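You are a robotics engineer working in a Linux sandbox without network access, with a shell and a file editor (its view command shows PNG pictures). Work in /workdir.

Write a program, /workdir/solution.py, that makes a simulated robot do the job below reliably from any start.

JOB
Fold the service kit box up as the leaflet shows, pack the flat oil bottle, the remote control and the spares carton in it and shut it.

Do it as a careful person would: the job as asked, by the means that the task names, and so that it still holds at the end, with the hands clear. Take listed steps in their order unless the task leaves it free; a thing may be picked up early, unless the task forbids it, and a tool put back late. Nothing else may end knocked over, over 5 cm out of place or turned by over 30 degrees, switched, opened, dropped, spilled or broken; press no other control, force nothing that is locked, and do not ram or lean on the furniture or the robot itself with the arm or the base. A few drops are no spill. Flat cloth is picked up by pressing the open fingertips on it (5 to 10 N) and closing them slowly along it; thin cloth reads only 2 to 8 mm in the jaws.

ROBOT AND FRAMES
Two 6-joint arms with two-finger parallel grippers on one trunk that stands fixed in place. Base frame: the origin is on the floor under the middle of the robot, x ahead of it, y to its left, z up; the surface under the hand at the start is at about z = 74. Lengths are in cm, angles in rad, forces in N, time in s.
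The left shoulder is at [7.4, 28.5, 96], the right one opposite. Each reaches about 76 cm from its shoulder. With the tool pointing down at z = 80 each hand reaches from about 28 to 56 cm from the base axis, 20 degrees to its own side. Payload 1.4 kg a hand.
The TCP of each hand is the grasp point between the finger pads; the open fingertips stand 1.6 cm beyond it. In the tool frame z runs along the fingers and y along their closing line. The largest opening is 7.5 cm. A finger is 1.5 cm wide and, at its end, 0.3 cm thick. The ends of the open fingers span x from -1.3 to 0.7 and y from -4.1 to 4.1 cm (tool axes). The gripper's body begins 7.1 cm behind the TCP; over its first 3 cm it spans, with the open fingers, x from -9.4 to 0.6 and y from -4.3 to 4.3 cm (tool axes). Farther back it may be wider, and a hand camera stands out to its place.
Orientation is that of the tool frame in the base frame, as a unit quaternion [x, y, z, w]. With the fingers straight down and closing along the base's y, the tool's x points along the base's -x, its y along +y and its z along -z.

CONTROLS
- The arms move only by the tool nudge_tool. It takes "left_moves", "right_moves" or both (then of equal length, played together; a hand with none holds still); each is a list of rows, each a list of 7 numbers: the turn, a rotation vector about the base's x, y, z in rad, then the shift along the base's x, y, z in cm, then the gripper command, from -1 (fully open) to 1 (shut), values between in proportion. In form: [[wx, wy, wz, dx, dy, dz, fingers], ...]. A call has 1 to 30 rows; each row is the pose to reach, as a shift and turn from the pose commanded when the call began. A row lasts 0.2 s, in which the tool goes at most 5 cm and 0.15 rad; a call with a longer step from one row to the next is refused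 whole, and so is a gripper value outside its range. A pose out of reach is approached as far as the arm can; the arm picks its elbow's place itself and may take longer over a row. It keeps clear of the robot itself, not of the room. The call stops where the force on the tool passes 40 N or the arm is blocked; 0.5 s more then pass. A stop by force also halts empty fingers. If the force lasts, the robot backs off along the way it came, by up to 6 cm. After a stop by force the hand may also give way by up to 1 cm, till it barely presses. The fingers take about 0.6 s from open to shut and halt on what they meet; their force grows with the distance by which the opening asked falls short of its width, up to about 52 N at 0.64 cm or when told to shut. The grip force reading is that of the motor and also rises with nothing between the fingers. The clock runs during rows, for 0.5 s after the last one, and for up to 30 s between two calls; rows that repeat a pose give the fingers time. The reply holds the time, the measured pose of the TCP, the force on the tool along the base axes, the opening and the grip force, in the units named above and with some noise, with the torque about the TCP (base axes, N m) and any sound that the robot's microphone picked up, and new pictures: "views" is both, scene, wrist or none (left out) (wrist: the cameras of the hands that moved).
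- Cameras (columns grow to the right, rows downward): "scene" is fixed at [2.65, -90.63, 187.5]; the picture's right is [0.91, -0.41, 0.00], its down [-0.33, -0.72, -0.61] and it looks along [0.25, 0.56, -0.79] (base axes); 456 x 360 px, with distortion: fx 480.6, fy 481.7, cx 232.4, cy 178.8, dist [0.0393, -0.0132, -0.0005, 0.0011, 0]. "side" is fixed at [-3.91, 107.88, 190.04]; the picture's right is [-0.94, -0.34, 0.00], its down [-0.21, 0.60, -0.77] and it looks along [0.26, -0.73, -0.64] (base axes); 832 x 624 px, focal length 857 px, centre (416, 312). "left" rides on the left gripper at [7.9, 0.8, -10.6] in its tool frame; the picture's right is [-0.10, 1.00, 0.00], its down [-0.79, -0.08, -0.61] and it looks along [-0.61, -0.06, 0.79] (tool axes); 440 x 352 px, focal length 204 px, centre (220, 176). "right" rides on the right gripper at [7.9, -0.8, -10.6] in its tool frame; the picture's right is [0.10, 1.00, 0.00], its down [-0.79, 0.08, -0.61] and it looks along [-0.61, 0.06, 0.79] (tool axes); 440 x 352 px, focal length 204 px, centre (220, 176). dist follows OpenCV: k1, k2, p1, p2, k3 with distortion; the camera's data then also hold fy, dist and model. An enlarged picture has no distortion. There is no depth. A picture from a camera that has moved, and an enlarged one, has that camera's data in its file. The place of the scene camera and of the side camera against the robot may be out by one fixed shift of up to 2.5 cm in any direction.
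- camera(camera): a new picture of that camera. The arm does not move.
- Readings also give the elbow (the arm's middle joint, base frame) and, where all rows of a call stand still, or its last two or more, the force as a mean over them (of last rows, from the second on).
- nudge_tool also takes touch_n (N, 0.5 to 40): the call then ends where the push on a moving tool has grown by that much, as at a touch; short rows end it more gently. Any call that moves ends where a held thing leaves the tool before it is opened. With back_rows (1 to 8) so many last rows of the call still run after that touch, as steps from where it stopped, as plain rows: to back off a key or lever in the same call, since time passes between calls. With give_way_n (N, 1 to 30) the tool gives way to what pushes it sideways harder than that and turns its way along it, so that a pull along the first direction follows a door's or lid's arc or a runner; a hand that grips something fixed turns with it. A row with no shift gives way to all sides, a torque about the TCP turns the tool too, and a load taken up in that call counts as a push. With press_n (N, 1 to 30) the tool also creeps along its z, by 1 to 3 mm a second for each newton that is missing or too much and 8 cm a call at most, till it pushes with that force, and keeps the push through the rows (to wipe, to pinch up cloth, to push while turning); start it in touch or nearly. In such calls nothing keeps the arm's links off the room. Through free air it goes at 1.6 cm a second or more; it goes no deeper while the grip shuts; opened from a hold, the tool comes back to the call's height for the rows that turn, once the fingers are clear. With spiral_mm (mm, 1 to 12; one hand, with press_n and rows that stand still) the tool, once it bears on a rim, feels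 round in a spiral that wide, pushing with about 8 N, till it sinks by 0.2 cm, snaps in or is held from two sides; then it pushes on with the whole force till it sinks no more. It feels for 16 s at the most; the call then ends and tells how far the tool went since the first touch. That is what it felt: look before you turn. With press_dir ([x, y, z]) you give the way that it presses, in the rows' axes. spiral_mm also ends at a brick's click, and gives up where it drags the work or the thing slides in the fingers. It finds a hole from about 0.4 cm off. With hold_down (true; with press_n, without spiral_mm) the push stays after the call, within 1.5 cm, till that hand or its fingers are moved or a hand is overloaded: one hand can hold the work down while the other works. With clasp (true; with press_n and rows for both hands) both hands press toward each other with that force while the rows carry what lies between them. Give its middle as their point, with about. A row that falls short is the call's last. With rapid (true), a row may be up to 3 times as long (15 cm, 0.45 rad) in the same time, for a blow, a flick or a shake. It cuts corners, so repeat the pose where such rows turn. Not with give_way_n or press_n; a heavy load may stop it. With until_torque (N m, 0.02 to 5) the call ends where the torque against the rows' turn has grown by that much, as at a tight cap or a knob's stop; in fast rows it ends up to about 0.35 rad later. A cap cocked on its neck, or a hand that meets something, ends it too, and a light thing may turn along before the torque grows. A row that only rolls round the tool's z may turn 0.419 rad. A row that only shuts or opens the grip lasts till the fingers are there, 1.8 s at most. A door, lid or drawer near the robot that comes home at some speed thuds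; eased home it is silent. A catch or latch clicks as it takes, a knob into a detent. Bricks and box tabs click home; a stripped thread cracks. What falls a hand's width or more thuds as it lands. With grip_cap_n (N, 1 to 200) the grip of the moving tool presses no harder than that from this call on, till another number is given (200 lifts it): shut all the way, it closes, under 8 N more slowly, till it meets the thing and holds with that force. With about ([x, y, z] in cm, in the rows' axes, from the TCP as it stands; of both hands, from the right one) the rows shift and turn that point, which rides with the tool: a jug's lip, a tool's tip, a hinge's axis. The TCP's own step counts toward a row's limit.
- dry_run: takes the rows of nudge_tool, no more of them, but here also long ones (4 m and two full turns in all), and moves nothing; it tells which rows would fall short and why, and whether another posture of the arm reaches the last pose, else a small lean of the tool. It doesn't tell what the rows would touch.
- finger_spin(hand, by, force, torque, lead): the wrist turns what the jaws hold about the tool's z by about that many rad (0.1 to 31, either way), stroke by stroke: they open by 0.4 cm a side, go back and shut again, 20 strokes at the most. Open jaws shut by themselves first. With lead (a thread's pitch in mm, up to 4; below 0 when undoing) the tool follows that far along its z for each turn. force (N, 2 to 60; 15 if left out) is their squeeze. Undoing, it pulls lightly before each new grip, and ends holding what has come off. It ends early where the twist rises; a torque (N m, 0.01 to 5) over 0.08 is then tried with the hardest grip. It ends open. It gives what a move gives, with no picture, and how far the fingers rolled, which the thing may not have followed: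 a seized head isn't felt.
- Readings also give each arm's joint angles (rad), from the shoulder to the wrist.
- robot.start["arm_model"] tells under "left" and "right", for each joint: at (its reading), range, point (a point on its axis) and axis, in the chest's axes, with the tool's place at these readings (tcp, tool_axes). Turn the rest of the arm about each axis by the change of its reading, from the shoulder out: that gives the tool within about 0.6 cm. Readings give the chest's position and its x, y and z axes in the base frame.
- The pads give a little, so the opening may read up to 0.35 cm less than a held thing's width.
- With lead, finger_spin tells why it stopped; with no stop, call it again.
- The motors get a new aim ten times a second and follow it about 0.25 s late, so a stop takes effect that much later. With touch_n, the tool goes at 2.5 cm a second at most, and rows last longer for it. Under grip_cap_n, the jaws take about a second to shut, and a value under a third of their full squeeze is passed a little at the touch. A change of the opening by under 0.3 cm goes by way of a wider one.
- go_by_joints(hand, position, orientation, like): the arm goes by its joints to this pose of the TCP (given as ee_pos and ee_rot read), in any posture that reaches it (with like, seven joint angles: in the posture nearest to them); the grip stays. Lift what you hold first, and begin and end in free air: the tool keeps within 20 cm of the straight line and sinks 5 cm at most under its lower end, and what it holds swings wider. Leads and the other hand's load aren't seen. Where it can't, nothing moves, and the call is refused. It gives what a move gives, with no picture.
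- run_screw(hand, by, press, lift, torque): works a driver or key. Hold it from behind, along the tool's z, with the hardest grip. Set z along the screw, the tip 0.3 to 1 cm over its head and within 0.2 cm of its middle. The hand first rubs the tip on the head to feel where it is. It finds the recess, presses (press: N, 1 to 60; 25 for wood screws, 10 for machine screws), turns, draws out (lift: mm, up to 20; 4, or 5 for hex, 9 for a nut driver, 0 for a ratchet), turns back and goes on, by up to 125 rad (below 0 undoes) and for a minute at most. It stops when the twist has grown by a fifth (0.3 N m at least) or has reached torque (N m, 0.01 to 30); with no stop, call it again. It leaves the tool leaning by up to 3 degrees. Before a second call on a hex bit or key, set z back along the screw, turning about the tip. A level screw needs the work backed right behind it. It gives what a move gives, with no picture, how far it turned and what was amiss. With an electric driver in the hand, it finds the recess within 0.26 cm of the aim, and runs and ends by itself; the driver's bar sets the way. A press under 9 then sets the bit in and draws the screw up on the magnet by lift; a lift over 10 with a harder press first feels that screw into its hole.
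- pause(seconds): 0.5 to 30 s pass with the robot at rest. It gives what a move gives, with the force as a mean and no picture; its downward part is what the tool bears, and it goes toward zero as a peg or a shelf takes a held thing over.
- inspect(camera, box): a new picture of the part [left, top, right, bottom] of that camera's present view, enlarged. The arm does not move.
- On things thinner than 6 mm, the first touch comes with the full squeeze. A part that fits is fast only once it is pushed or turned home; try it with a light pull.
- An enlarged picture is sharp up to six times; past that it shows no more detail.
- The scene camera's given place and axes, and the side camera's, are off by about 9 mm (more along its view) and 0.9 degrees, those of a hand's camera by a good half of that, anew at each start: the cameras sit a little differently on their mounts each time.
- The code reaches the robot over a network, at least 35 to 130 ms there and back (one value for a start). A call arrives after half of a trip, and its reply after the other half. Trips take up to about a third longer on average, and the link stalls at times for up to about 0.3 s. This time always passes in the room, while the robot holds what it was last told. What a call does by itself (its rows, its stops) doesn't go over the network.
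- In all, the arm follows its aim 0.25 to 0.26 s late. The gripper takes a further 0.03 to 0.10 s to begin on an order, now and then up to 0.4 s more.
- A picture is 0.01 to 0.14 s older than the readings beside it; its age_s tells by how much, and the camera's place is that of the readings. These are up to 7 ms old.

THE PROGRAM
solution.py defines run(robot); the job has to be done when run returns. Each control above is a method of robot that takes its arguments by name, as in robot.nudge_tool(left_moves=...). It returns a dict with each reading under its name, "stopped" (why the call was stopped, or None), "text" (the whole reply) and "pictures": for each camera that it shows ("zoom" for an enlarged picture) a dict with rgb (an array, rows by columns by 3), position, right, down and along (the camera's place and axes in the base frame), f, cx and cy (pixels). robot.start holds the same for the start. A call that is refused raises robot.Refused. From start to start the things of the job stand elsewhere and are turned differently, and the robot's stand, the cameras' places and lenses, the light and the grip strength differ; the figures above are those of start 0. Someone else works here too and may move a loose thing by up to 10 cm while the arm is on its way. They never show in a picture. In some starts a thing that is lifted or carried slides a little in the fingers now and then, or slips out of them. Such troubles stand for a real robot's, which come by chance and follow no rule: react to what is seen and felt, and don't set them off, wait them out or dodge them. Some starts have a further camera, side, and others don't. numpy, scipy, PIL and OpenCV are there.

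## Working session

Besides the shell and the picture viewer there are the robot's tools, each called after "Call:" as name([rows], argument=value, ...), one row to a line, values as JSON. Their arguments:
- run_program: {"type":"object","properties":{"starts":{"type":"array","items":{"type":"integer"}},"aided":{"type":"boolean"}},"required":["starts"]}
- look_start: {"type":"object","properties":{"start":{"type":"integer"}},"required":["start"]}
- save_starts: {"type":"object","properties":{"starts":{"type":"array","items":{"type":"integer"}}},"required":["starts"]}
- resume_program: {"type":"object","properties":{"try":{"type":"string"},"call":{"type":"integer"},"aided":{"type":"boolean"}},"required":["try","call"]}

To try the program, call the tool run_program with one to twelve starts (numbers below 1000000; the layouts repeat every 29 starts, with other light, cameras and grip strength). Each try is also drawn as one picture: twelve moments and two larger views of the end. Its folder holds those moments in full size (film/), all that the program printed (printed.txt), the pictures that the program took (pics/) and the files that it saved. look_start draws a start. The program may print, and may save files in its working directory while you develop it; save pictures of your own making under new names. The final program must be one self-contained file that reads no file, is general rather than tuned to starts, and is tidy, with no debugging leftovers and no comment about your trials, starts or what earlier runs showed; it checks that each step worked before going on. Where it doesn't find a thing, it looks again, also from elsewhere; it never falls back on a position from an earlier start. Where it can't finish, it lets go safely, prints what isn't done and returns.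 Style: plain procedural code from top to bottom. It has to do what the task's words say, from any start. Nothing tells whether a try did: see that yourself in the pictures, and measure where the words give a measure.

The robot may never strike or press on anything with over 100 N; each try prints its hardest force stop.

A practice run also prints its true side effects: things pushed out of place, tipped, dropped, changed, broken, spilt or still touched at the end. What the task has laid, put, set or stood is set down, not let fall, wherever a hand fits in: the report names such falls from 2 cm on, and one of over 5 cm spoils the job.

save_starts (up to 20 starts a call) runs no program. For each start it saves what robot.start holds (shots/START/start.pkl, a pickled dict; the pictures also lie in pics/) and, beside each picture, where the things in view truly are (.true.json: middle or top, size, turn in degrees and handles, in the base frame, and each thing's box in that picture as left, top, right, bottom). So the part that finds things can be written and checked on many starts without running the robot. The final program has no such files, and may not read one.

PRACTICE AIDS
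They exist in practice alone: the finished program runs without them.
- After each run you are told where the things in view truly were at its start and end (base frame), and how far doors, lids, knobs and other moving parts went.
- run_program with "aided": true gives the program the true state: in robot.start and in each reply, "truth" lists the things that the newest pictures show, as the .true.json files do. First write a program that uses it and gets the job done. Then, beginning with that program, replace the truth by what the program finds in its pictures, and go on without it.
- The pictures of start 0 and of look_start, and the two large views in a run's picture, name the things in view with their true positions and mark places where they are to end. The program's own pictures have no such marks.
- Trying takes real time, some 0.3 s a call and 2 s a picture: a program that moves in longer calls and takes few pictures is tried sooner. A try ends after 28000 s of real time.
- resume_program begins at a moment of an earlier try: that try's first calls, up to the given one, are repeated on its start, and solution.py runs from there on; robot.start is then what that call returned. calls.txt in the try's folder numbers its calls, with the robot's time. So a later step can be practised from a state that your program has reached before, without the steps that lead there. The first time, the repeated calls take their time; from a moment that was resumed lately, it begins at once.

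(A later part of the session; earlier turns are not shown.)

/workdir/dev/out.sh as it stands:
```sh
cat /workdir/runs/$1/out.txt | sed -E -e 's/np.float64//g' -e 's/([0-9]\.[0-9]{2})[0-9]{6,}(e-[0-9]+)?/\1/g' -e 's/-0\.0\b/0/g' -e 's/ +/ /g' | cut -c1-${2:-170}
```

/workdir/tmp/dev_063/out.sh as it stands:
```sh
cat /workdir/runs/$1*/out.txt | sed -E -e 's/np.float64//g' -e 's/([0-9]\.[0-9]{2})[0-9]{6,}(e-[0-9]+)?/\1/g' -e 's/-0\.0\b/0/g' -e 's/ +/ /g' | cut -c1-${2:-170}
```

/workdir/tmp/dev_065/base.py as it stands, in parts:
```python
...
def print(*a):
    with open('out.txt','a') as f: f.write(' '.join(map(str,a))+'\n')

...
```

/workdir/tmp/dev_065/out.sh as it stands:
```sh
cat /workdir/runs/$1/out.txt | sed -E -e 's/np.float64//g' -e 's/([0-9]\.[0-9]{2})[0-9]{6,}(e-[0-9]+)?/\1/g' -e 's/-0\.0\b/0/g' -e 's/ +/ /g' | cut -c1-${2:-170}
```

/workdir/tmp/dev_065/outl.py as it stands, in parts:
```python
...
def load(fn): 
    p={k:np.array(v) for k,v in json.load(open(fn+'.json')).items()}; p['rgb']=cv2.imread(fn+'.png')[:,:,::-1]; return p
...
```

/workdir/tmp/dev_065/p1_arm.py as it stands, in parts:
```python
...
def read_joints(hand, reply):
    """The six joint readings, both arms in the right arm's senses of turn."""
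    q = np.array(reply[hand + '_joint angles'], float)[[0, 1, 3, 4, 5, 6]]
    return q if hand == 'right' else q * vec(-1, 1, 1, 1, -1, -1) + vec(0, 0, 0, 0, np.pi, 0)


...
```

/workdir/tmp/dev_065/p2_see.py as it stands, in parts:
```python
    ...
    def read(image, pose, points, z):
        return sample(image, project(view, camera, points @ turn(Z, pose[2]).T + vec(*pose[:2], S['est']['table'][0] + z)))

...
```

```bash
cd /workdir; cat > /tmp/a.py <<'E'
import pickle,numpy as np,sys
np.set_printoptions(precision=3,suppress=True,linewidth=200)
exec(open('dev/p1_arm.py').read())
L=pickle.load(open('runs/065_start12/log.pkl','rb'))
for n,name,args,rec,st in L:
    if name in('nudge_tool','go_by_joints','pause') and (272<=n<=287 or n%12==0 or rec.get('stopped') or name=='go_by_joints') and n<290:
        s=pickle.loads(st); h='right'
        q=read_joints(h,rec)
        print(n,name[:3],'R' if 'right_moves' in args else ' ', 'want-q',(s['want'][h]-q)*1000,'trim',s['trim'][h]*1000,'sense',np.round(s['sense'][h],1),'f',np.round(s['goal'][h]['f'],0), (rec.get('stopped') or '')[:30])
E
python3 /tmp/a.py
```

```text
12 nud R want-q [ 1.527  4.923 -7.881  0.399 11.791  2.027] trim [0. 0. 0. 0. 0. 0.] sense [ 1.  1. -1.  1. -1. -1.] f [0. 0. 0.] 
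24 nud R want-q [-3.572 -1.865 -0.876 -9.583 26.468 -9.855] trim [0. 0. 0. 0. 0. 0.] sense [ 1.   1.  -1.   1.  -0.9  1. ] f [ 1.  3. -8.] 
36 nud R want-q [-2.108  7.541 -0.931 -8.728 -5.52  -2.463] trim [0. 0. 0. 0. 0. 0.] sense [ 1.   1.   1.  -1.  -0.8  1. ] f [ 0.  0. -8.] 
48 nud R want-q [ 0.329  5.533 -3.529  5.793 -0.954  4.68 ] trim [-2.11  -2.474 -4.15  -6.45   2.197 -4.704] sense [ 1. -1.  1.  1.  1.  1.] f [0. 0. 0.] 
50 nud R want-q [ -0.424  14.19   15.634 -36.338  16.294   4.919] trim [-2.11  -2.474 -4.15  -6.45   2.197 -4.704] sense [-1.   1.  -1.   1.   0.5 -1. ] f [  5.  -0. -20.] stopped in row 5 (right hand):
60 nud R want-q [-4.859  9.002  5.806 -7.217 13.457 -8.22 ] trim [ 0.511 -0.33  -3.092  1.367  5.845  1.481] sense [ 1. -1.  1. -1.  1.  1.] f [0. 0. 0.] 
63 go_   want-q [ -3.917   9.435 -11.808   6.579  -4.384 -11.879] trim [ 0.511 -0.33  -3.092  1.367  5.845  1.481] sense [-1.  -1.  -1.   1.   1.   0.2] f [0. 0. 0.] 
64 go_   want-q [ 1.083  9.435 -1.808  1.579 -6.384 -9.879] trim [ 0.511 -0.33  -3.092  1.367  5.845  1.481] sense [-1.  -1.  -1.   1.   1.   0.2] f [0. 0. 0.] 
72 nud   want-q [-2.17   9.149 -2.587 -4.274 -2.411 -8.53 ] trim [0. 0. 0. 0. 0. 0.] sense [ 1.   1.   1.  -1.   0.1  1. ] f [  0.   0. -22.] 
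84 nud   want-q [ -0.17    9.149  -2.587  -4.274   0.589 -10.53 ] trim [0. 0. 0. 0. 0. 0.] sense [ 1.   1.   1.  -1.   0.1  1. ] f [  0.   0. -22.] 
96 nud R want-q [-0.26  -2.014 -2.589 -1.271 -1.55   1.78 ] trim [-0.182  4.89   0.    -0.889 -0.385  0.   ] sense [ 1.  1. -1. -1.  1. -1.] f [0. 0. 0.] 
108 nud   want-q [ 5.083  2.435 -2.408  1.179  5.616  4.408] trim [-0.547  3.2   -1.812 -1.779 -2.556  2.492] sense [-1. -1.  1. -1.  1. -1.] f [0. 0. 0.] 
120 nud R want-q [ 4.624  2.013  7.898 -4.365 -1.772 -2.582] trim [-2.175 -1.842 -4.53  -0.466 -1.689  0.22 ] sense [ 1.  -1.   1.  -1.   0.1  1. ] f [-6.  0. -0.] 
132 nud   want-q [ 0.559 -0.6   26.005 15.839 15.211 -3.766] trim [-2.175 -1.842 -4.53  -0.466 -1.689  0.22 ] sense [-1.  -1.  -1.   1.   0.3 -1. ] f [0. 0. 0.] 
144 nud   want-q [-22.917 -51.565  83.592 -56.821 -22.384  -9.345] trim [-2.175 -1.842 -4.53  -0.466 -1.689  0.22 ] sense [-1. -1.  1. -1.  1. -1.] f [0. 0. 0.] 
156 nud R want-q [ 3.027 -8.569 13.482 -8.985 10.05   5.718] trim [-2.175 -1.842 -4.53  -0.466 -1.689  0.22 ] sense [ 1. -1.  1. -1. -1.  1.] f [-1.  1. -2.] 
168 nud R want-q [-22.917 -50.565  81.592 -51.821 -20.384  -6.157] trim [-2.175 -1.842 -4.53  -0.466 -1.689  0.22 ] sense [-1. -1.  1. -1.  1. -1.] f [0. 0. 0.] 
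180 nud R want-q [ -0.056  -5.026   6.853 -27.394  -7.611  11.114] trim [-2.175 -1.842 -4.53  -0.466 -1.689  0.22 ] sense [ 1. -1.  1. -1. -1.  1.] f [-2.  2. -4.] 
192 nud R want-q [ -1.386 -32.899  80.342 -88.037  -5.74    0.729] trim [-2.175 -1.842 -4.53  -0.466 -1.689  0.22 ] sense [ 1.   1.   1.  -1.   0.3  1. ] f [  0.   0. -20.] 
204 nud   want-q [ -1.386 -32.899  80.342 -87.037  -5.74    0.729] trim [-2.175 -1.842 -4.53  -0.466 -1.689  0.22 ] sense [ 1.   1.   1.  -1.   0.3  1. ] f [  0.   0. -20.] 
216 nud   want-q [ 10.482 -40.661  86.904 -70.468  22.213  21.362] trim [-2.175 -1.842 -4.53  -0.466 -1.689  0.22 ] sense [ 1.   1.   1.  -1.  -0.6  1. ] f [  0.   0. -20.] 
228 nud R want-q [  3.083 -44.565  77.592 -49.421  23.616   4.844] trim [-2.175 -1.842 -4.53  -0.466 -1.689  0.22 ] sense [-1.  -1.   1.   1.   1.   0.3] f [0. 0. 0.] 
240 nud   want-q [-22.917 -48.565  83.592 -51.821 -22.384 -10.128] trim [-2.175 -1.842 -4.53  -0.466 -1.689  0.22 ] sense [-1. -1.  1. -1.  1. -1.] f [0. 0. 0.] 
252 nud R want-q [-16.025  -7.961  30.922 -22.051 -13.636 -13.353] trim [  6.873 -22.23   30.    -30.     27.591  14.879] sense [ 1.   1.   1.  -1.   0.9  1. ] f [  0.   5. -20.] 
264 nud R want-q [  0.054  -4.031  29.52  -36.482   1.003   1.343] trim [  6.949 -17.374  30.    -30.     28.995  15.359] sense [ 1.  1.  1. -1. -1.  1.] f [0. 0. 0.] 
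272 nud R want-q [ -5.917 -27.565  39.192 -10.421   0.216   1.153] trim [  6.986 -17.374  30.    -30.     29.697  16.299] sense [-1. -1. -1.  1. -1. -1.] f [0. 0. 0.] 
273 nud R want-q [-23.699 -45.511  65.916 -34.333 -56.338 -18.961] trim [  6.986 -17.374  30.    -30.     29.697  16.299] sense [ 1.  1. -1.  1. -1. -1.] f [0. 0. 0.] 
274 nud R want-q [-26.917 -36.565  51.592 -26.821 -46.384 -23.961] trim [  6.986 -17.374  30.    -30.     29.697  16.299] sense [-1. -1.  1. -1.  1. -1.] f [0. 0. 0.] 
275 nud   want-q [-24.917 -36.565  51.592 -26.821 -46.384 -23.961] trim [  6.986 -17.374  30.    -30.     29.697  16.299] sense [-1. -1.  1. -1.  1. -1.] f [0. 0. 0.] 
276 nud   want-q [-24.917 -34.565  50.592 -26.821 -46.384 -23.961] trim [  6.986 -17.374  30.    -30.     29.697  16.299] sense [-1. -1.  1. -1.  1. -1.] f [0. 0. 0.] 
277 nud R want-q [ -4.218 -20.722  58.912 -43.188  -4.916   2.801] trim [  6.986 -17.374  30.    -30.     29.697  16.299] sense [ 1.   1.  -0.8 -1.  -1.   1. ] f [0. 0. 0.] 
278 nud R want-q [ -2.218  -9.103  38.192 -40.921  -0.916  -2.199] trim [  6.986 -17.374  30.    -30.     29.697  16.299] sense [ 1.  1.  1. -1. -1.  1.] f [0. 0. 0.] 
279 nud R want-q [ -1.618 -11.503  38.192 -40.921   0.084   2.401] trim [  6.986 -17.374  30.    -30.     29.055  16.299] sense [-1. -1.  1. -1. -1. -1.] f [0. 0. 0.] 
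280 nud R want-q [ -1.618  -4.503  38.192 -36.921   0.084  -2.199] trim [  5.854 -25.426  30.    -30.     29.114  16.299] sense [-1. -1.  1. -1. -1.  1.] f [0. 0. 0.] 
281 nud R want-q [  1.382  -2.503  38.192 -36.921   2.084   3.401] trim [  4.721 -28.578  30.    -30.     29.173  16.299] sense [-1. -1.  1. -1. -1. -1.] f [0. 0. 0.] 
282 nud R want-q [  1.382  -7.26   30.5   -30.045   2.062   3.401] trim [  4.721 -28.578  30.    -30.     29.173  16.299] sense [-1.  1.  1. -1. -1. -1.] f [ 0.  0. -3.] 
283 nud R want-q [-18.758   1.605  45.663 -27.038  89.434 -18.183] trim [  4.721 -28.578  30.    -30.     29.173  16.299] sense [ 1.  -1.  -0.5 -1.  -1.   1. ] f [-0.  5.  0.] 
284 nud R want-q [-27.769  -7.996  50.41    1.572 150.579 -26.009] trim [  4.721 -28.578  30.    -30.     29.173  16.299] sense [ 1.  -1.  -1.   1.  -0.9  1. ] f [-0.  8. -1.] 
285 nud R want-q [-23.645 -11.705  47.673   4.961 148.651 -18.586] trim [  4.721 -28.578  30.    -30.     29.173  16.299] sense [ 1.  -1.  -1.   1.  -0.7  1. ] f [-0.  7. -1.] 
286 nud R want-q [ -3.645  -6.835  51.321 -32.997   8.276  -8.586] trim [  4.721 -28.578  30.    -30.     29.173  16.299] sense [ 1.  -1.  -0.9  1.   0.2  1. ] f [0. 0. 0.] 
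287 nud   want-q [ -3.645  -6.835  51.321 -32.997   8.276  -8.586] trim [  4.721 -28.578  30.    -30.     29.173  16.299] sense [ 1.  -1.  -0.9  1.   0.2  1. ] f [0. 0. 0.] 
288 nud   want-q [ -3.645  -6.835  51.321 -32.997   8.276  -8.586] trim [  4.721 -28.578  30.    -30.     29.173  16.299] sense [ 1.  -1.  -0.9  1.   0.2  1. ] f [0. 0. 0.] 
```

```bash
cd /workdir; for d in runs/065_start* runs/063_start*; do echo $d; grep -A8 -E "push front" $d/out.txt | grep -E "f 0,0,-3|f -?0,5,-?0|push front" | cut -c1-130; done 2>/dev/null | head -120
```

```text
runs/065_start1
[308] push front left (0, -0.2, 0.0, 1) hold (2.74, -0.0, 7.0, 0.03, 0.04)
[317]  L -0.0,-19.2,0.0 miss -0.3,-0.0,0.0 tilt -0,11 w 6.45 0N f 0,0,-3 F -1,0,7 
[318]  L 0.0,-18.2,0.2 miss 0.1,0.3,-0.0 tilt 0,12 w 6.52 2N f 0,5,0 F -2,-6,0 top=7
runs/065_start10
[285] push front right (0, -0.2, 0.0, -1) hold (2.93, 0.0, 7.0, 0.04, -0.03)
[294]  R -0.0,-19.2,-0.0 miss 0.4,-0.1,0.2 tilt 0,11 w 6.51 0N f 0,0,-3 F 0,-0,4 
[295]  R -0.0,-18.2,0.4 miss 0.8,2.4,0.9 tilt 1,16 w 6.51 0N f -0,5,0 F -1,-1,-0 top=7
[321] push front right (0, -0.2, 0.0, -1) hold (2.93, -0.0, 7.0, 0.04, -0.03)
[330]  R 0.0,-18.2,-0.0 miss 0.5,-0.2,0.2 tilt 0,11 w 6.48 0N f 0,0,-3 F 0,0,3 top=8
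[331]  R 0.0,-17.2,0.4 miss 0.2,-0.6,0.5 tilt -1,11 w 6.54 3N f 0,5,0 F -1,-7,1 top=10 inner=4
runs/065_start12
[273] push front right (0, -0.2, 0.0, -1) hold (2.89, 0.0, 7.0, 0.04, -0.04)
[282]  R -0.0,-19.2,0.0 miss 0.4,-0.0,0.3 tilt -0,12 w 6.51 0N f 0,0,-3 F 0,0,1 inner=2
[283]  R 0.0,-18.2,0.6 miss 1.0,2.4,1.0 tilt 1,17 w 6.51 0N f 0,5,0 F -0,-0,-0 
[319] push front right (0, -0.2, 0.0, -1) hold (2.86, 0.0, 7.0, 0.03, -0.04)
[328]  R 0.0,-18.2,0.0 miss 0.5,-0.1,0.4 tilt -0,11 w 6.51 0N f 0,0,-3 F -0,0,0 
[329]  R 0.0,-17.2,0.6 miss 0.9,2.4,1.1 tilt 0,17 w 6.51 0N f 0,5,0 F -0,-0,-1 
[340] push front right (0, -0.2, 0.0, -1) hold (2.86, -0.0, 7.0, 0.03, -0.04)
[349]  R -0.0,-17.2,0.0 miss 0.7,-0.0,0.7 tilt 0,11 w 6.48 0N f 0,0,-3 F 0,-1,2 top=3 inner=-0
[350]  R -0.0,-16.2,0.8 miss 1.1,2.2,1.1 tilt 1,16 w 6.48 0N f -0,5,0 F -0,-0,-1 top=8 inner=2
[381] push front right (0, -0.2, 0.0, -1) hold (2.85, -0.0, 7.0, 0.03, -0.04)
[390]  R 0.0,-16.2,0.0 miss 0.8,0.0,0.7 tilt 1,11 w 6.51 1N f 0,0,-3 F -1,-1,2 top=4 inner=0
[391]  R 0.0,-15.2,0.8 miss 1.2,2.4,1.0 tilt 1,16 w 6.51 0N f 0,5,0 F -0,-0,-1 top=9 inner=2
runs/065_start13
[279] push front right (0, -0.2, 0.0, -1) hold (2.93, -0.0, 7.0, 0.04, -0.03)
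[287]  R 0.0,-19.2,-0.0 miss 0.2,-0.0,0.1 tilt 0,11 w 6.47 0N f 0,0,-3 F 2,0,6 
[288]  R 0.0,-18.2,0.3 miss -0.1,0.3,0.1 tilt -0,12 w 6.53 2N f 0,5,0 F -0,-4,0 top=6 inner=7
runs/065_start2
runs/065_start21
[310] push front right (0, -0.2, 0.0, -1) hold (2.92, -0.0, 7.0, 0.04, -0.03)
[316]  R 0.0,-19.2,0.0 miss -0.2,-0.0,0.2 tilt 0,11 w 6.5 0N f 0,0,-3 F 0,-1,6 
[317]  R 0.0,-18.2,0.4 miss -0.4,0.1,-0.0 tilt -1,12 w 6.56 3N f 0,5,0 F 0,-6,-1 top=8 inner=1
runs/065_start24
[288] push front right (0, -0.2, 0.0, -1) hold (2.94, 0.0, 7.0, 0.04, -0.03)
[297]  R 0.0,-19.2,-0.0 miss 0.1,-0.1,0.1 tilt 1,11 w 6.5 0N f 0,0,-3 F -1,0,6 
[298]  R 0.0,-18.2,0.3 miss -0.4,0.1,-0.0 tilt -0,12 w 6.58 2N f 0,5,0 F -1,-6,0 
runs/065_start3
[396] push front right (0, -0.2, 0.0, -1) hold (2.9, 0.0, 7.0, 0.03, -0.04)
[402]  R 0.0,-19.2,-0.0 miss -0.1,0.0,0.0 tilt 0,11 w 6.51 0N f 0,0,-3 F 0,-1,6 
[403]  R -0.0,-18.2,0.2 miss -0.3,0.2,0.1 tilt -0,13 w 6.57 2N f 0,5,0 F 1,-5,-1 
runs/065_start4
[317] push front right (0, -0.2, 0.0, -1) hold (2.83, -0.0, 7.0, 0.04, -0.03)
[326]  R 0.0,-19.2,0.0 miss -0.1,0.1,0.0 tilt 0,12 w 6.48 0N f 0,0,-3 F 0,-0,6 
[327]  R 0.0,-18.2,0.2 miss -0.6,0.2,-0.2 tilt -1,12 w 6.55 3N f 0,5,0 F -0,-5,-0 inner=2
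runs/065_start5
[252] push front right (0, -0.2, 0.0, -1) hold (2.92, -0.0, 7.0, 0.04, -0.03)
[261]  R -0.0,-19.2,0.0 miss 0.3,-0.0,0.1 tilt 0,12 w 6.46 0N f 0,0,-3 F 1,-1,8 
[262]  R -0.0,-18.2,0.2 miss -0.1,0.2,0.0 tilt -0,12 w 6.53 2N f 0,5,0 F -0,-5,-0 
runs/065_start6
[289] push front right (0, -0.2, 0.0, -1) hold (2.91, 0.0, 7.0, 0.04, -0.04)
[298]  R -0.0,-19.2,0.0 miss 0.2,0.0,0.2 tilt 0,12 w 6.52 0N f 0,0,-3 F 1,-1,7 side+=88
[299]  R -0.0,-18.2,0.4 miss -0.2,0.3,-0.0 tilt -0,13 w 6.55 3N f -0,5,0 F 0,-5,0 box [38.6, -10.1, 74.1] -1.0 t0
runs/065_start8
[247] push front right (2, -0.2, 0.0, -1) hold (4.0, 0.0, 7.0, -0.13, -0.22)
[256]  R 2.0,-19.2,-0.0 miss 0.0,-0.1,0.1 tilt 0,12 w 6.5 0N f 0,0,-3 F 0,0,6 
[257]  R 2.0,-18.2,0.2 miss -0.3,0.1,0.1 tilt -1,13 w 6.56 2N f 0,5,0 F -1,-5,-0 
runs/063_start0
[276] push front left (0, -0.2, 0.0, 1) hold (-0.0, 7.0, 0.0, 0.34)
[282]  L 0.0,-19.2,0.0 miss -0.1,0.1,0.1 tilt -0,11 w 6.46 0N f 0,0,-3 F 1,-0,5 
[283]  L 0.0,-18.2,0.2 miss 0.4,0.1,0.1 tilt 1,12 w 6.54 3N f 0,5,0 F 1,-6,0 inner=10
runs/063_start11
[285] push front right (0, -0.2, 0.0, -1) hold (0.0, 7.0, 0.03, -0.04)
[294]  R -0.0,-19.2,0.0 miss 0.6,0.1,0.3 tilt 1,12 w 6.48 0N f 0,0,-3 F 2,-1,8 
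[295]  R 0.0,-18.2,0.5 miss -0.0,0.2,0.1 tilt -0,13 w 6.56 3N f -0,5,0 F -1,-6,0 top=9 inner=5 box [35.9, -9.5, 74.1] 0.0 t0
runs/063_start13
runs/063_start19
[290] push front left (0, -0.2, 0.0, 1) hold (0.0, 7.0, 0.04, 0.04)
[297]  L -0.0,-19.2,0.0 miss -0.2,0.0,0.1 tilt -1,11 w 6.46 0N f 0,0,-3 F -1,-0,5 
[298]  L -0.0,-18.2,0.3 miss 0.3,0.3,0.0 tilt 0,12 w 6.54 3N f -0,5,0 F 1,-6,0 inner=5
runs/063_start21
runs/063_start22
[310] push front left (0, -0.2, 0.0, 1) hold (0.0, 7.0, 0.04, 0.04)
[319]  L 0.0,-19.2,0.0 miss -0.3,0.0,0.1 tilt -1,11 w 6.48 0N f 0,0,-3 F -1,-1,7 
[320]  L 0.0,-18.2,0.3 miss 0.4,0.3,-0.1 tilt 1,12 w 6.54 2N f -0,5,0 F 1,-4,-0 
runs/063_start24
runs/063_start26
[372] push front right (0, -0.2, -0.15, -1) hold (-3.0, 7.0, -0.12, -0.22)
[378]  R 0.0,-19.2,0.0 miss 0.2,-0.1,0.1 tilt -8,11 w 6.48 0N f 0,0,-3 F 2,-0,6 
[379]  R 0.0,-18.2,0.3 miss -0.2,0.2,0.2 tilt -9,12 w 6.56 2N f 0,5,0 F -1,-6,0 top=9 inner=3
runs/063_start4
[281] push front right (0, -0.2, 0.0, -1) hold (0.0, 7.0, 0.04, -0.03)
[289]  R -0.0,-19.2,0.0 miss 0.2,0.0,0.0 tilt 0,12 w 6.52 0N f 0,0,-3 F 2,-1,6 
[290]  R -0.0,-18.2,0.2 miss -0.3,0.2,-0.1 tilt -0,12 w 6.55 3N f -0,5,0 F -0,-5,0 
runs/063_start5
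runs/063_start7
[275] push front right (0, -0.2, 0.0, -1) hold (-0.0, 7.0, 0.04, -0.03)
[283]  R 0.0,-19.2,-0.0 miss 0.2,0.0,0.2 tilt 1,11 w 6.48 0N f 0,0,-3 F -0,-0,7 inner=1
[284]  R 0.0,-18.2,0.2 miss -0.2,0.3,0.1 tilt -1,12 w 6.54 2N f -0,5,0 F -1,-5,0 top=7
runs/063_start9
[233] push front right (0, -0.2, 0.0, -1) hold (0.0, 7.0, 0.04, -0.03)
[242]  R 0.0,-19.2,0.0 miss -0.0,-0.1,0.1 tilt 0,11 w 6.44 0N f 0,0,-3 F 1,-0,6 
[243]  R 0.0,-18.2,0.3 miss 0.0,0.2,0.0 tilt -0,12 w 6.5 2N f -0,5,0 F -1,-5,-0 inner=1
```

```bash
cd /workdir; cat > /tmp/a.py <<'E'
import pickle,numpy as np,sys
np.set_printoptions(precision=0,suppress=True,linewidth=200)
exec(open('dev/p1_arm.py').read())
L=pickle.load(open('runs/065_start12/log.pkl','rb'))
for n,name,args,rec,st in L:
    if name in('nudge_tool','go_by_joints','pause') and (120<=n<=146):
        s=pickle.loads(st); h='right'
        q=read_joints(h,rec)
        print(n,name[:3],'R%d'%len(args['right_moves']) if 'right_moves' in args else '  ', 'want-q',(s['want'][h]-q)*1000,'q',np.degrees(q),'f',np.round(s['goal'][h]['f'],0), rec['right_ee_pos'], np.round(s['cmd'][h][0],1).tolist(), (rec.get('stopped') or '')[:30], [k for k in rec if not k.startswith(('left','right','chest','time','pics','stopped','truth'))])
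E
python3 /tmp/a.py; sh dev/out.sh 065_start12 250 | awk -F'[][]' '$2>=110 && $2<=146'; sed -n 120,140p runs/065_start12/calls.txt | cut -c1-200
```

```text
120 nud R3 want-q [ 5.  2.  8. -4. -2. -3.] q [ 6. 50. 80. 58. 74. 98.] f [-6.  0. -0.] [47.0, -16.56, 79.72] [42.8, -16.1, 79.7]  ['stops so far']
121 nud R3 want-q [  3.   3.   7. -16.   2.   2.] q [ 7. 47. 85. 56. 73. 98.] f [-5.  1. -0.] [45.41, -16.38, 79.89] [41.9, -15.9, 79.8]  ['stops so far']
122 nud R3 want-q [ -0.   1.  -2. -35.   8.   6.] q [ 7. 45. 90. 56. 73. 98.] f [-6.  1. -2.] [43.46, -16.24, 79.73] [40.0, -15.9, 79.4]  ['stops so far']
123 nud R3 want-q [ -6.  -8. -10. -32.   5.   3.] q [ 8. 45. 93. 54. 73. 98.] f [-4.  1. -4.] [42.27, -16.16, 79.0] [39.7, -16.1, 78.7]  ['stops so far']
124 nud R3 want-q [ -3.  -4.  -3. -21.   2.   4.] q [ 8. 44. 95. 51. 73. 98.] f [-3.  1. -4.] [42.24, -16.17, 78.9] [40.1, -16.3, 78.2]  ['stops so far']
125 nud R2 want-q [ -1.   1.   6. -20.   0.   4.] q [ 8. 43. 96. 50. 73. 98.] f [-2.  1. -5.] [42.23, -16.2, 78.78] [40.4, -16.5, 77.7]  ['stops so far']
126 nud R2 want-q [ -1.   4.  -2. -13.  -1.   2.] q [ 8. 43. 97. 49. 73. 98.] f [-2.  1. -5.] [42.23, -16.21, 78.75] [40.6, -16.5, 77.5]  ['stops so far']
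127 nud R4 want-q [ -0.   1.   3. -17.   0.   5.] q [ 8. 43. 97. 49. 73. 98.] f [-5.  0. -6.] [41.88, -16.22, 78.54] [37.3, -17.0, 77.0]  ['stops so far']
128 nud R4 want-q [ -1.   5.  -5. -10.   0.   5.] q [ 8. 43. 98. 48. 73. 98.] f [-6.  1. -9.] [41.51, -16.2, 78.25] [35.5, -17.5, 76.2]  ['stops so far']
129 nud R4 want-q [ -1.   6.   2. -16.   0.   6.] q [ 8. 43. 98. 48. 73. 98.] f [ -7.   1. -11.] [41.46, -16.2, 78.2] [34.5, -17.9, 75.5]  ['stops so far']
130 pau    want-q [ -2.   6.   0. -12.   0.   6.] q [ 8. 43. 99. 48. 73. 98.] f [ -7.   1. -11.] [41.46, -16.22, 78.12] [34.5, -17.9, 75.5]  ['stops so far']
131 nud R16 want-q [ 1. -1. 26. 16. 13. -4.] q [ 6. 47. 71. 69. 73. 97.] f [0. 0. 0.] [48.82, -16.29, 86.33] [48.2, -16.8, 86.7]  ['stops so far']
132 nud    want-q [ 1. -1. 26. 16. 15. -4.] q [ 6. 47. 71. 69. 73. 97.] f [0. 0. 0.] [48.84, -16.3, 86.36] [48.2, -16.8, 86.7]  ['stops so far']
133 nud R12 want-q [-6. -5. 31.  6. 19.  8.] q [ -3.   4. 104.  70.  91.  96.] f [0. 0. 0.] [36.54, -27.62, 96.21] [35.4, -28.2, 95.7]  ['stops so far']
134 nud R30 want-q [-12. -66. 103. -68.  -3.   0.] q [  2.  12.  91.  78.  78. -61.] f [0. 0. 0.] [36.37, -29.01, 98.07] [35.6, -29.2, 97.4]  ['stops so far']
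135 nud R6 want-q [-18. -65. 107. -68. -22.  -6.] q [  3.  12.  89.  79.  77. -87.] f [0. 0. 0.] [38.63, -28.66, 98.33] [37.9, -28.8, 97.6]  ['stops so far']
136 nud R6 want-q [-25. -52.  87. -57. -22.  -9.] q [ -2.   7. 101.  73.  94. -87.] f [0. 0. 0.] [35.51, -36.41, 96.66] [34.5, -37.0, 96.1]  ['stops so far']
137 nud    want-q [-25. -52.  85. -57. -22.  -9.] q [ -2.   7. 101.  73.  94. -87.] f [0. 0. 0.] [35.49, -36.43, 96.65] [34.5, -37.0, 96.1]  ['stops so far']
138 nud    want-q [-25. -52.  85. -57. -22.  -9.] q [ -2.   7. 101.  73.  94. -87.] f [0. 0. 0.] [35.48, -36.43, 96.65] [34.5, -37.0, 96.1]  ['stops so far']
139 nud    want-q [-25. -52.  85. -57. -22.  -9.] q [ -2.   7. 101.  73.  94. -87.] f [0. 0. 0.] [35.47, -36.44, 96.64] [34.5, -37.0, 96.1]  ['stops so far']
140 nud    want-q [-25. -52.  85. -57. -22.  -9.] q [ -2.   7. 101.  73.  94. -87.] f [0. 0. 0.] [35.46, -36.45, 96.64] [34.5, -37.0, 96.1]  ['stops so far']
141 nud    want-q [-25. -52.  85. -57. -22.  -9.] q [ -2.   7. 101.  73.  94. -87.] f [0. 0. 0.] [35.46, -36.45, 96.64] [34.5, -37.0, 96.1]  ['stops so far']
142 nud    want-q [-25. -52.  85. -57. -22.  -9.] q [ -2.   7. 101.  73.  94. -87.] f [0. 0. 0.] [35.44, -36.43, 96.64] [34.5, -37.0, 96.1]  ['stops so far']
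143 nud    want-q [-25. -52.  84. -57. -22.  -9.] q [ -2.   7. 101.  73.  94. -87.] f [0. 0. 0.] [35.44, -36.43, 96.63] [34.5, -37.0, 96.1]  ['stops so far']
144 nud    want-q [-23. -52.  84. -57. -22.  -9.] q [ -2.   7. 101.  73.  94. -87.] f [0. 0. 0.] [35.42, -36.44, 96.63] [34.5, -37.0, 96.1]  ['stops so far']
145 nud R16 want-q [-17. -58.  99. -60. -23.  -4.] q [  3.  15.  86.  80.  77. -92.] f [0. 0. 0.] [39.65, -28.9, 98.25] [38.9, -28.9, 97.6]  ['stops so far']
146 nud R6 want-q [-23. -54.  89. -57. -18. -14.] q [ -2.   7. 101.  73.  93. -92.] f [0. 0. 0.] [35.93, -36.43, 96.66] [34.9, -37.1, 96.1]  ['stops so far']
[116] R 15.9,-5.0,0.0 miss 0.0,0,0.4 tilt -11,18 w 6.48 0N f 0,0,-3 F -2,-1,6 
[117] R 14.9,-5.0,0.5 miss 0,0.1,-0.1 tilt -12,18 w 6.54 2N f -5,0,0 F 7,-0,-0 
[118] R 14.3,-5.0,2.4 miss 0,0,-0.1 tilt -11,17 w 6.57 5N f -9,0,0 F 10,-2,-1 side+=29 box [38.6, -10.9, 74.1] -5.0 t0
[119] R 13.2,-5.0,3.6 miss 0.2,-0.2,-0.3 tilt -11,17 w 6.54 3N f -7,0,-1 F 6,-0,0 side+=44 box [38.5, -10.9, 74.1] -5.0 t0
[120] R 12.1,-5.0,3.9 miss 0.3,-0.2,0.2 tilt -11,17 w 6.54 2N f -6,-0,-0 F 8,-1,0 side+=60
[121] R 10.8,-5.0,3.9 miss -0.1,-0.1,0.3 tilt -12,18 w 6.54 2N f -5,0,-0 F 5,-1,0 side+=81
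[122] R 9.7,-5.0,3.9 miss -0.9,0,0.1 tilt -14,18 w 6.51 1N f -6,1,-2 F 4,-1,3 side+=112
[123] R 8.9,-5.0,3.7 miss -1.3,0.1,-0.5 tilt -14,17 w 6.51 1N f -5,1,-4 F 4,-1,1 side+=134
[124] R 8.3,-5.0,3.4 miss -0.7,0.0,-0.2 tilt -13,17 w 6.51 1N f -3,1,-4 F 4,-1,4 side+=135 ear+=-1 rear+=-1
[125] R 7.8,-5.0,3.0 miss -0.3,0.0,0.1 tilt -12,17 w 6.51 0N f -2,1,-5 F 2,-1,6 ear+=-2 rear+=-2
[126] R 7.8,-5.0,3.0 miss -0.3,0,0.1 tilt -12,17 w 6.51 1N f -2,1,-5 F 3,-1,6 
[127] R 7.6,-5.0,2.9 miss -0.3,0,0.1 tilt -12,17 w 6.54 1N f -5,0,-6 F 6,-0,7 side+=139 ear+=-9 rear+=-9
[128] R 7.5,-5.0,2.7 miss -0.4,0.0,0.1 tilt -12,17 w 6.54 2N f -6,0,-9 F 7,-0,8 side+=143 ear+=-17 rear+=-17
[129] NOTE ('right hand out of reach, approached as far as the arm can: row 1 (row 1: the arm would meet the other arm; short by 1.2 cm and 0.035 rad)',)
[129] R 7.3,-5.0,2.5 miss -0.2,0.0,0.3 tilt -12,17 w 6.54 2N f -7,0,-11 F 7,-0,8 side+=144 ear+=-20 rear+=-20
[130] L -5.5,3.0,0.3 miss -0.2,-0.2,0.2 tilt 2,-2 w 0.0 42N f 0,0,-22 F -1,1,25 side+=146 ear+=-27 rear+=-27
[131] R 12.8,-5.0,9.9 miss 1.1,0.4,0.8 tilt -9,19 w 6.51 0N f 0,0,0 F 0,0,-0 side+=87 ear+=-12 rear+=-12
[135] SEEN t=345 [0.64 0.62] [ 38.16 -11. -0.1 ] err [-0.29 -0.02 0. ] side+=87/87 ear+=-12/-12 rear+=-12/-11
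[135] drag left ('side-', 0, 0, 0.0, -1)
[140] L -10.3,-1.0,2.2 miss 0.1,-0.1,0.0 tilt 0,0 w 0.24 30N f 0,0,0 F -1,2,0 side-=89 box [38.3, -11.1, 74.3] 0.0 t1
[145] SEEN t=372 [0.63 0.62] [ 37.97 -11.17 -0.01] err [-0.28 0.01 0. ] 
[145] ear ear+ right (-0.15, 1.8, 0.25) hold (5.24, 0, 6.0, 0.03, -0.04)
120 303.7 s nudge_tool
121 304.9 s nudge_tool
122 306.1 s nudge_tool
123 307.3 s nudge_tool
124 308.5 s nudge_tool
125 309.5 s nudge_tool
126 310.5 s nudge_tool
127 311.9 s nudge_tool
128 313.3 s nudge_tool
129 314.1 s nudge_tool
130 326.7 s pause
131 330.5 s nudge_tool
132 333.3 s nudge_tool
133 336.3 s nudge_tool
134 343.0 s nudge_tool
135 344.7 s nudge_tool
136 348.4 s nudge_tool
137 352.8 s nudge_tool
138 354.2 s nudge_tool
139 357.4 s nudge_tool
140 360.2 s nudge_tool
```

```bash
cd /workdir; cat > dev/ev_sync.py <<'E'
import pickle,numpy as np,sys,glob
np.set_printoptions(precision=0,suppress=True,linewidth=200)
exec(open('dev/p1_arm.py').read())
for d in sorted(glob.glob('runs/%s_start*'%sys.argv[1])):
    try: L=pickle.load(open(d+'/log.pkl','rb'))
    except Exception: continue
    out={'left':[],'right':[]}
    for i,(n,name,args,rec,st) in enumerate(L):
        if name=='track':
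            prev=[l for l in L[:i] if l[1]=='nudge_tool'][-1]
            s=pickle.loads(prev[4])
            for h in out:
                e=(s['want'][h]-read_joints(h,prev[3])+s['trim'][h])*1000
                out[h].append(int(np.abs(e[:4]).max()))
    print(d)
    for h in out: print('  ',h[0],' '.join(map(str,out[h])))
E
python3 dev/ev_sync.py 065
```

```text
runs/065_start1
   l 4 8 23 4 7 7 9 4 7 5 6 2 5 21 18 22 21 17 23 26 18 27 5 4 5 5 7 4 3 2 8 4 8 6 8
   r 4 8 7 4 2 11 3 8 5 4 4 8 4 6 5 3 7 7 8 6 5 4 4 9 5 6 7 3 5 5 3 8 4 5 5
runs/065_start10
   l 7 9 13 7 8 7 2 8 3 4 3 7 6 9 5 10 6 3 8 2 2 7 5 4 17 14 9 11 6 5 5 15 6 2 5 4 12 5
   r 8 5 5 23 15 12 8 66 73 65 70 70 68 79 74 74 78 71 77 73 4 3 4 4 3 3 3 3 8 4 2 8 6 9 3 9 4 3
runs/065_start12
   l 13 2 3 11 3 7 7 4 7 6 7 3 8 6 3 4 2 5 6 3 5 4 4 3
   r 4 5 5 4 2 4 102 94 100 98 97 96 95 99 92 95 102 99 96 93 97 97 96 96
runs/065_start13
   l 7 13 11 7 4 7 6 6 4 12 5 20 12 12 5 4 7 10 6 6 5 6 4 3 6 3 7 3 8 13 4 9 11 8 4 11 6 10
   r 8 5 8 5 5 5 8 6 6 8 9 9 11 5 10 13 6 6 6 3 6 3 6 6 6 5 8 7 5 3 8 6 6 5 8 9 4 11
runs/065_start2
   l 16 8 7 8 8 5
   r 6 7 3 4 7 5
runs/065_start21
   l 5 5 6 3 4 8 6 8 7 8 8 13 10 5 12 7 3 12 11 13 4 4 3 2 9 7 10 1 8 9 5 9 3 4 3 6 9 3 4 8
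   r 3 5 2 2 7 4 5 2 3 6 143 6 10 11 12 11 13 8 12 14 8 4 7 7 5 4 4 8 3 7 2 5 3 4 3 6 5 6 5 4
runs/065_start24
   l 6 6 23 8 7 5 8 6 9 7 1 9 5 8 9 13 7 13 5 4 5 4 7 5 8 4 3 6 5 9 10 4 11 11
   r 18 6 9 16 11 11 19 13 13 14 13 18 15 12 12 14 14 13 20 5 3 5 5 7 3 5 9 4 6 3 7 8 5 2
runs/065_start3
   l 6 5 3 4 6 9 4 11 7 11 8 7 4 3 12 4 7 9 3 2 4 6 4 11 11 6 3 11 3 5 8 3 7 2 3 7 6 4 2 10 12 8 8 9 6 11 7 4 6
   r 7 17 13 8 3 5 3 8 4 3 9 4 5 8 4 5 3 7 5 6 6 9 5 15 5 4 5 4 9 3 2 7 5 7 8 3 7 3 8 3 7 6 4 5 3 5 6 9 8
runs/065_start4
   l 6 13 17 12 6 12 8 4 5 7 6 18 9 15 8 6 9 15 17 13 2 4 6 5 6 5 17 6 7 6 11 5 6 6 4 3 8 10 16 3 9 5
   r 18 15 3 7 5 4 3 4 16 20 10 12 13 16 14 18 18 22 14 17 10 6 14 7 2 5 3 4 5 16 3 2 5 4 5 6 6 7 6 14 3 6
runs/065_start5
   l 10 8 9 4 8 8 11 11 3 8 6 6 5 8 6 4 7 3 7 5 6 7 3 5 6 3 2 4 9 8 2 5 8 4 9 6
   r 4 5 4 6 5 4 3 5 3 4 5 4 4 11 4 8 3 8 6 4 6 4 5 6 6 4 4 4 3 12 6 3 6 3 4 6
runs/065_start6
   l 3 7 2 5 6 5 3 3 1 7 5 4 6 4 4 3 2 4 8 10 3 4 5 6 4 3 5 5 3 4 4
   r 2 2 5 9 3 6 7 3 7 7 4 3 5 4 5 3 4 6 9 3 5 4 7 5 5 4 5 5 10 4 5
runs/065_start8
   l 3 8 5 3 2 7 7 6 9 6 5 4 3 6 5 8 7 3 8 5 4 4 5 6 4 5 6 8 5 5 6
   r 7 3 5 3 5 4 9 11 6 7 9 5 8 5 4 6 3 7 10 8 7 4 5 10 7 6 6 8 4 7 6
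```

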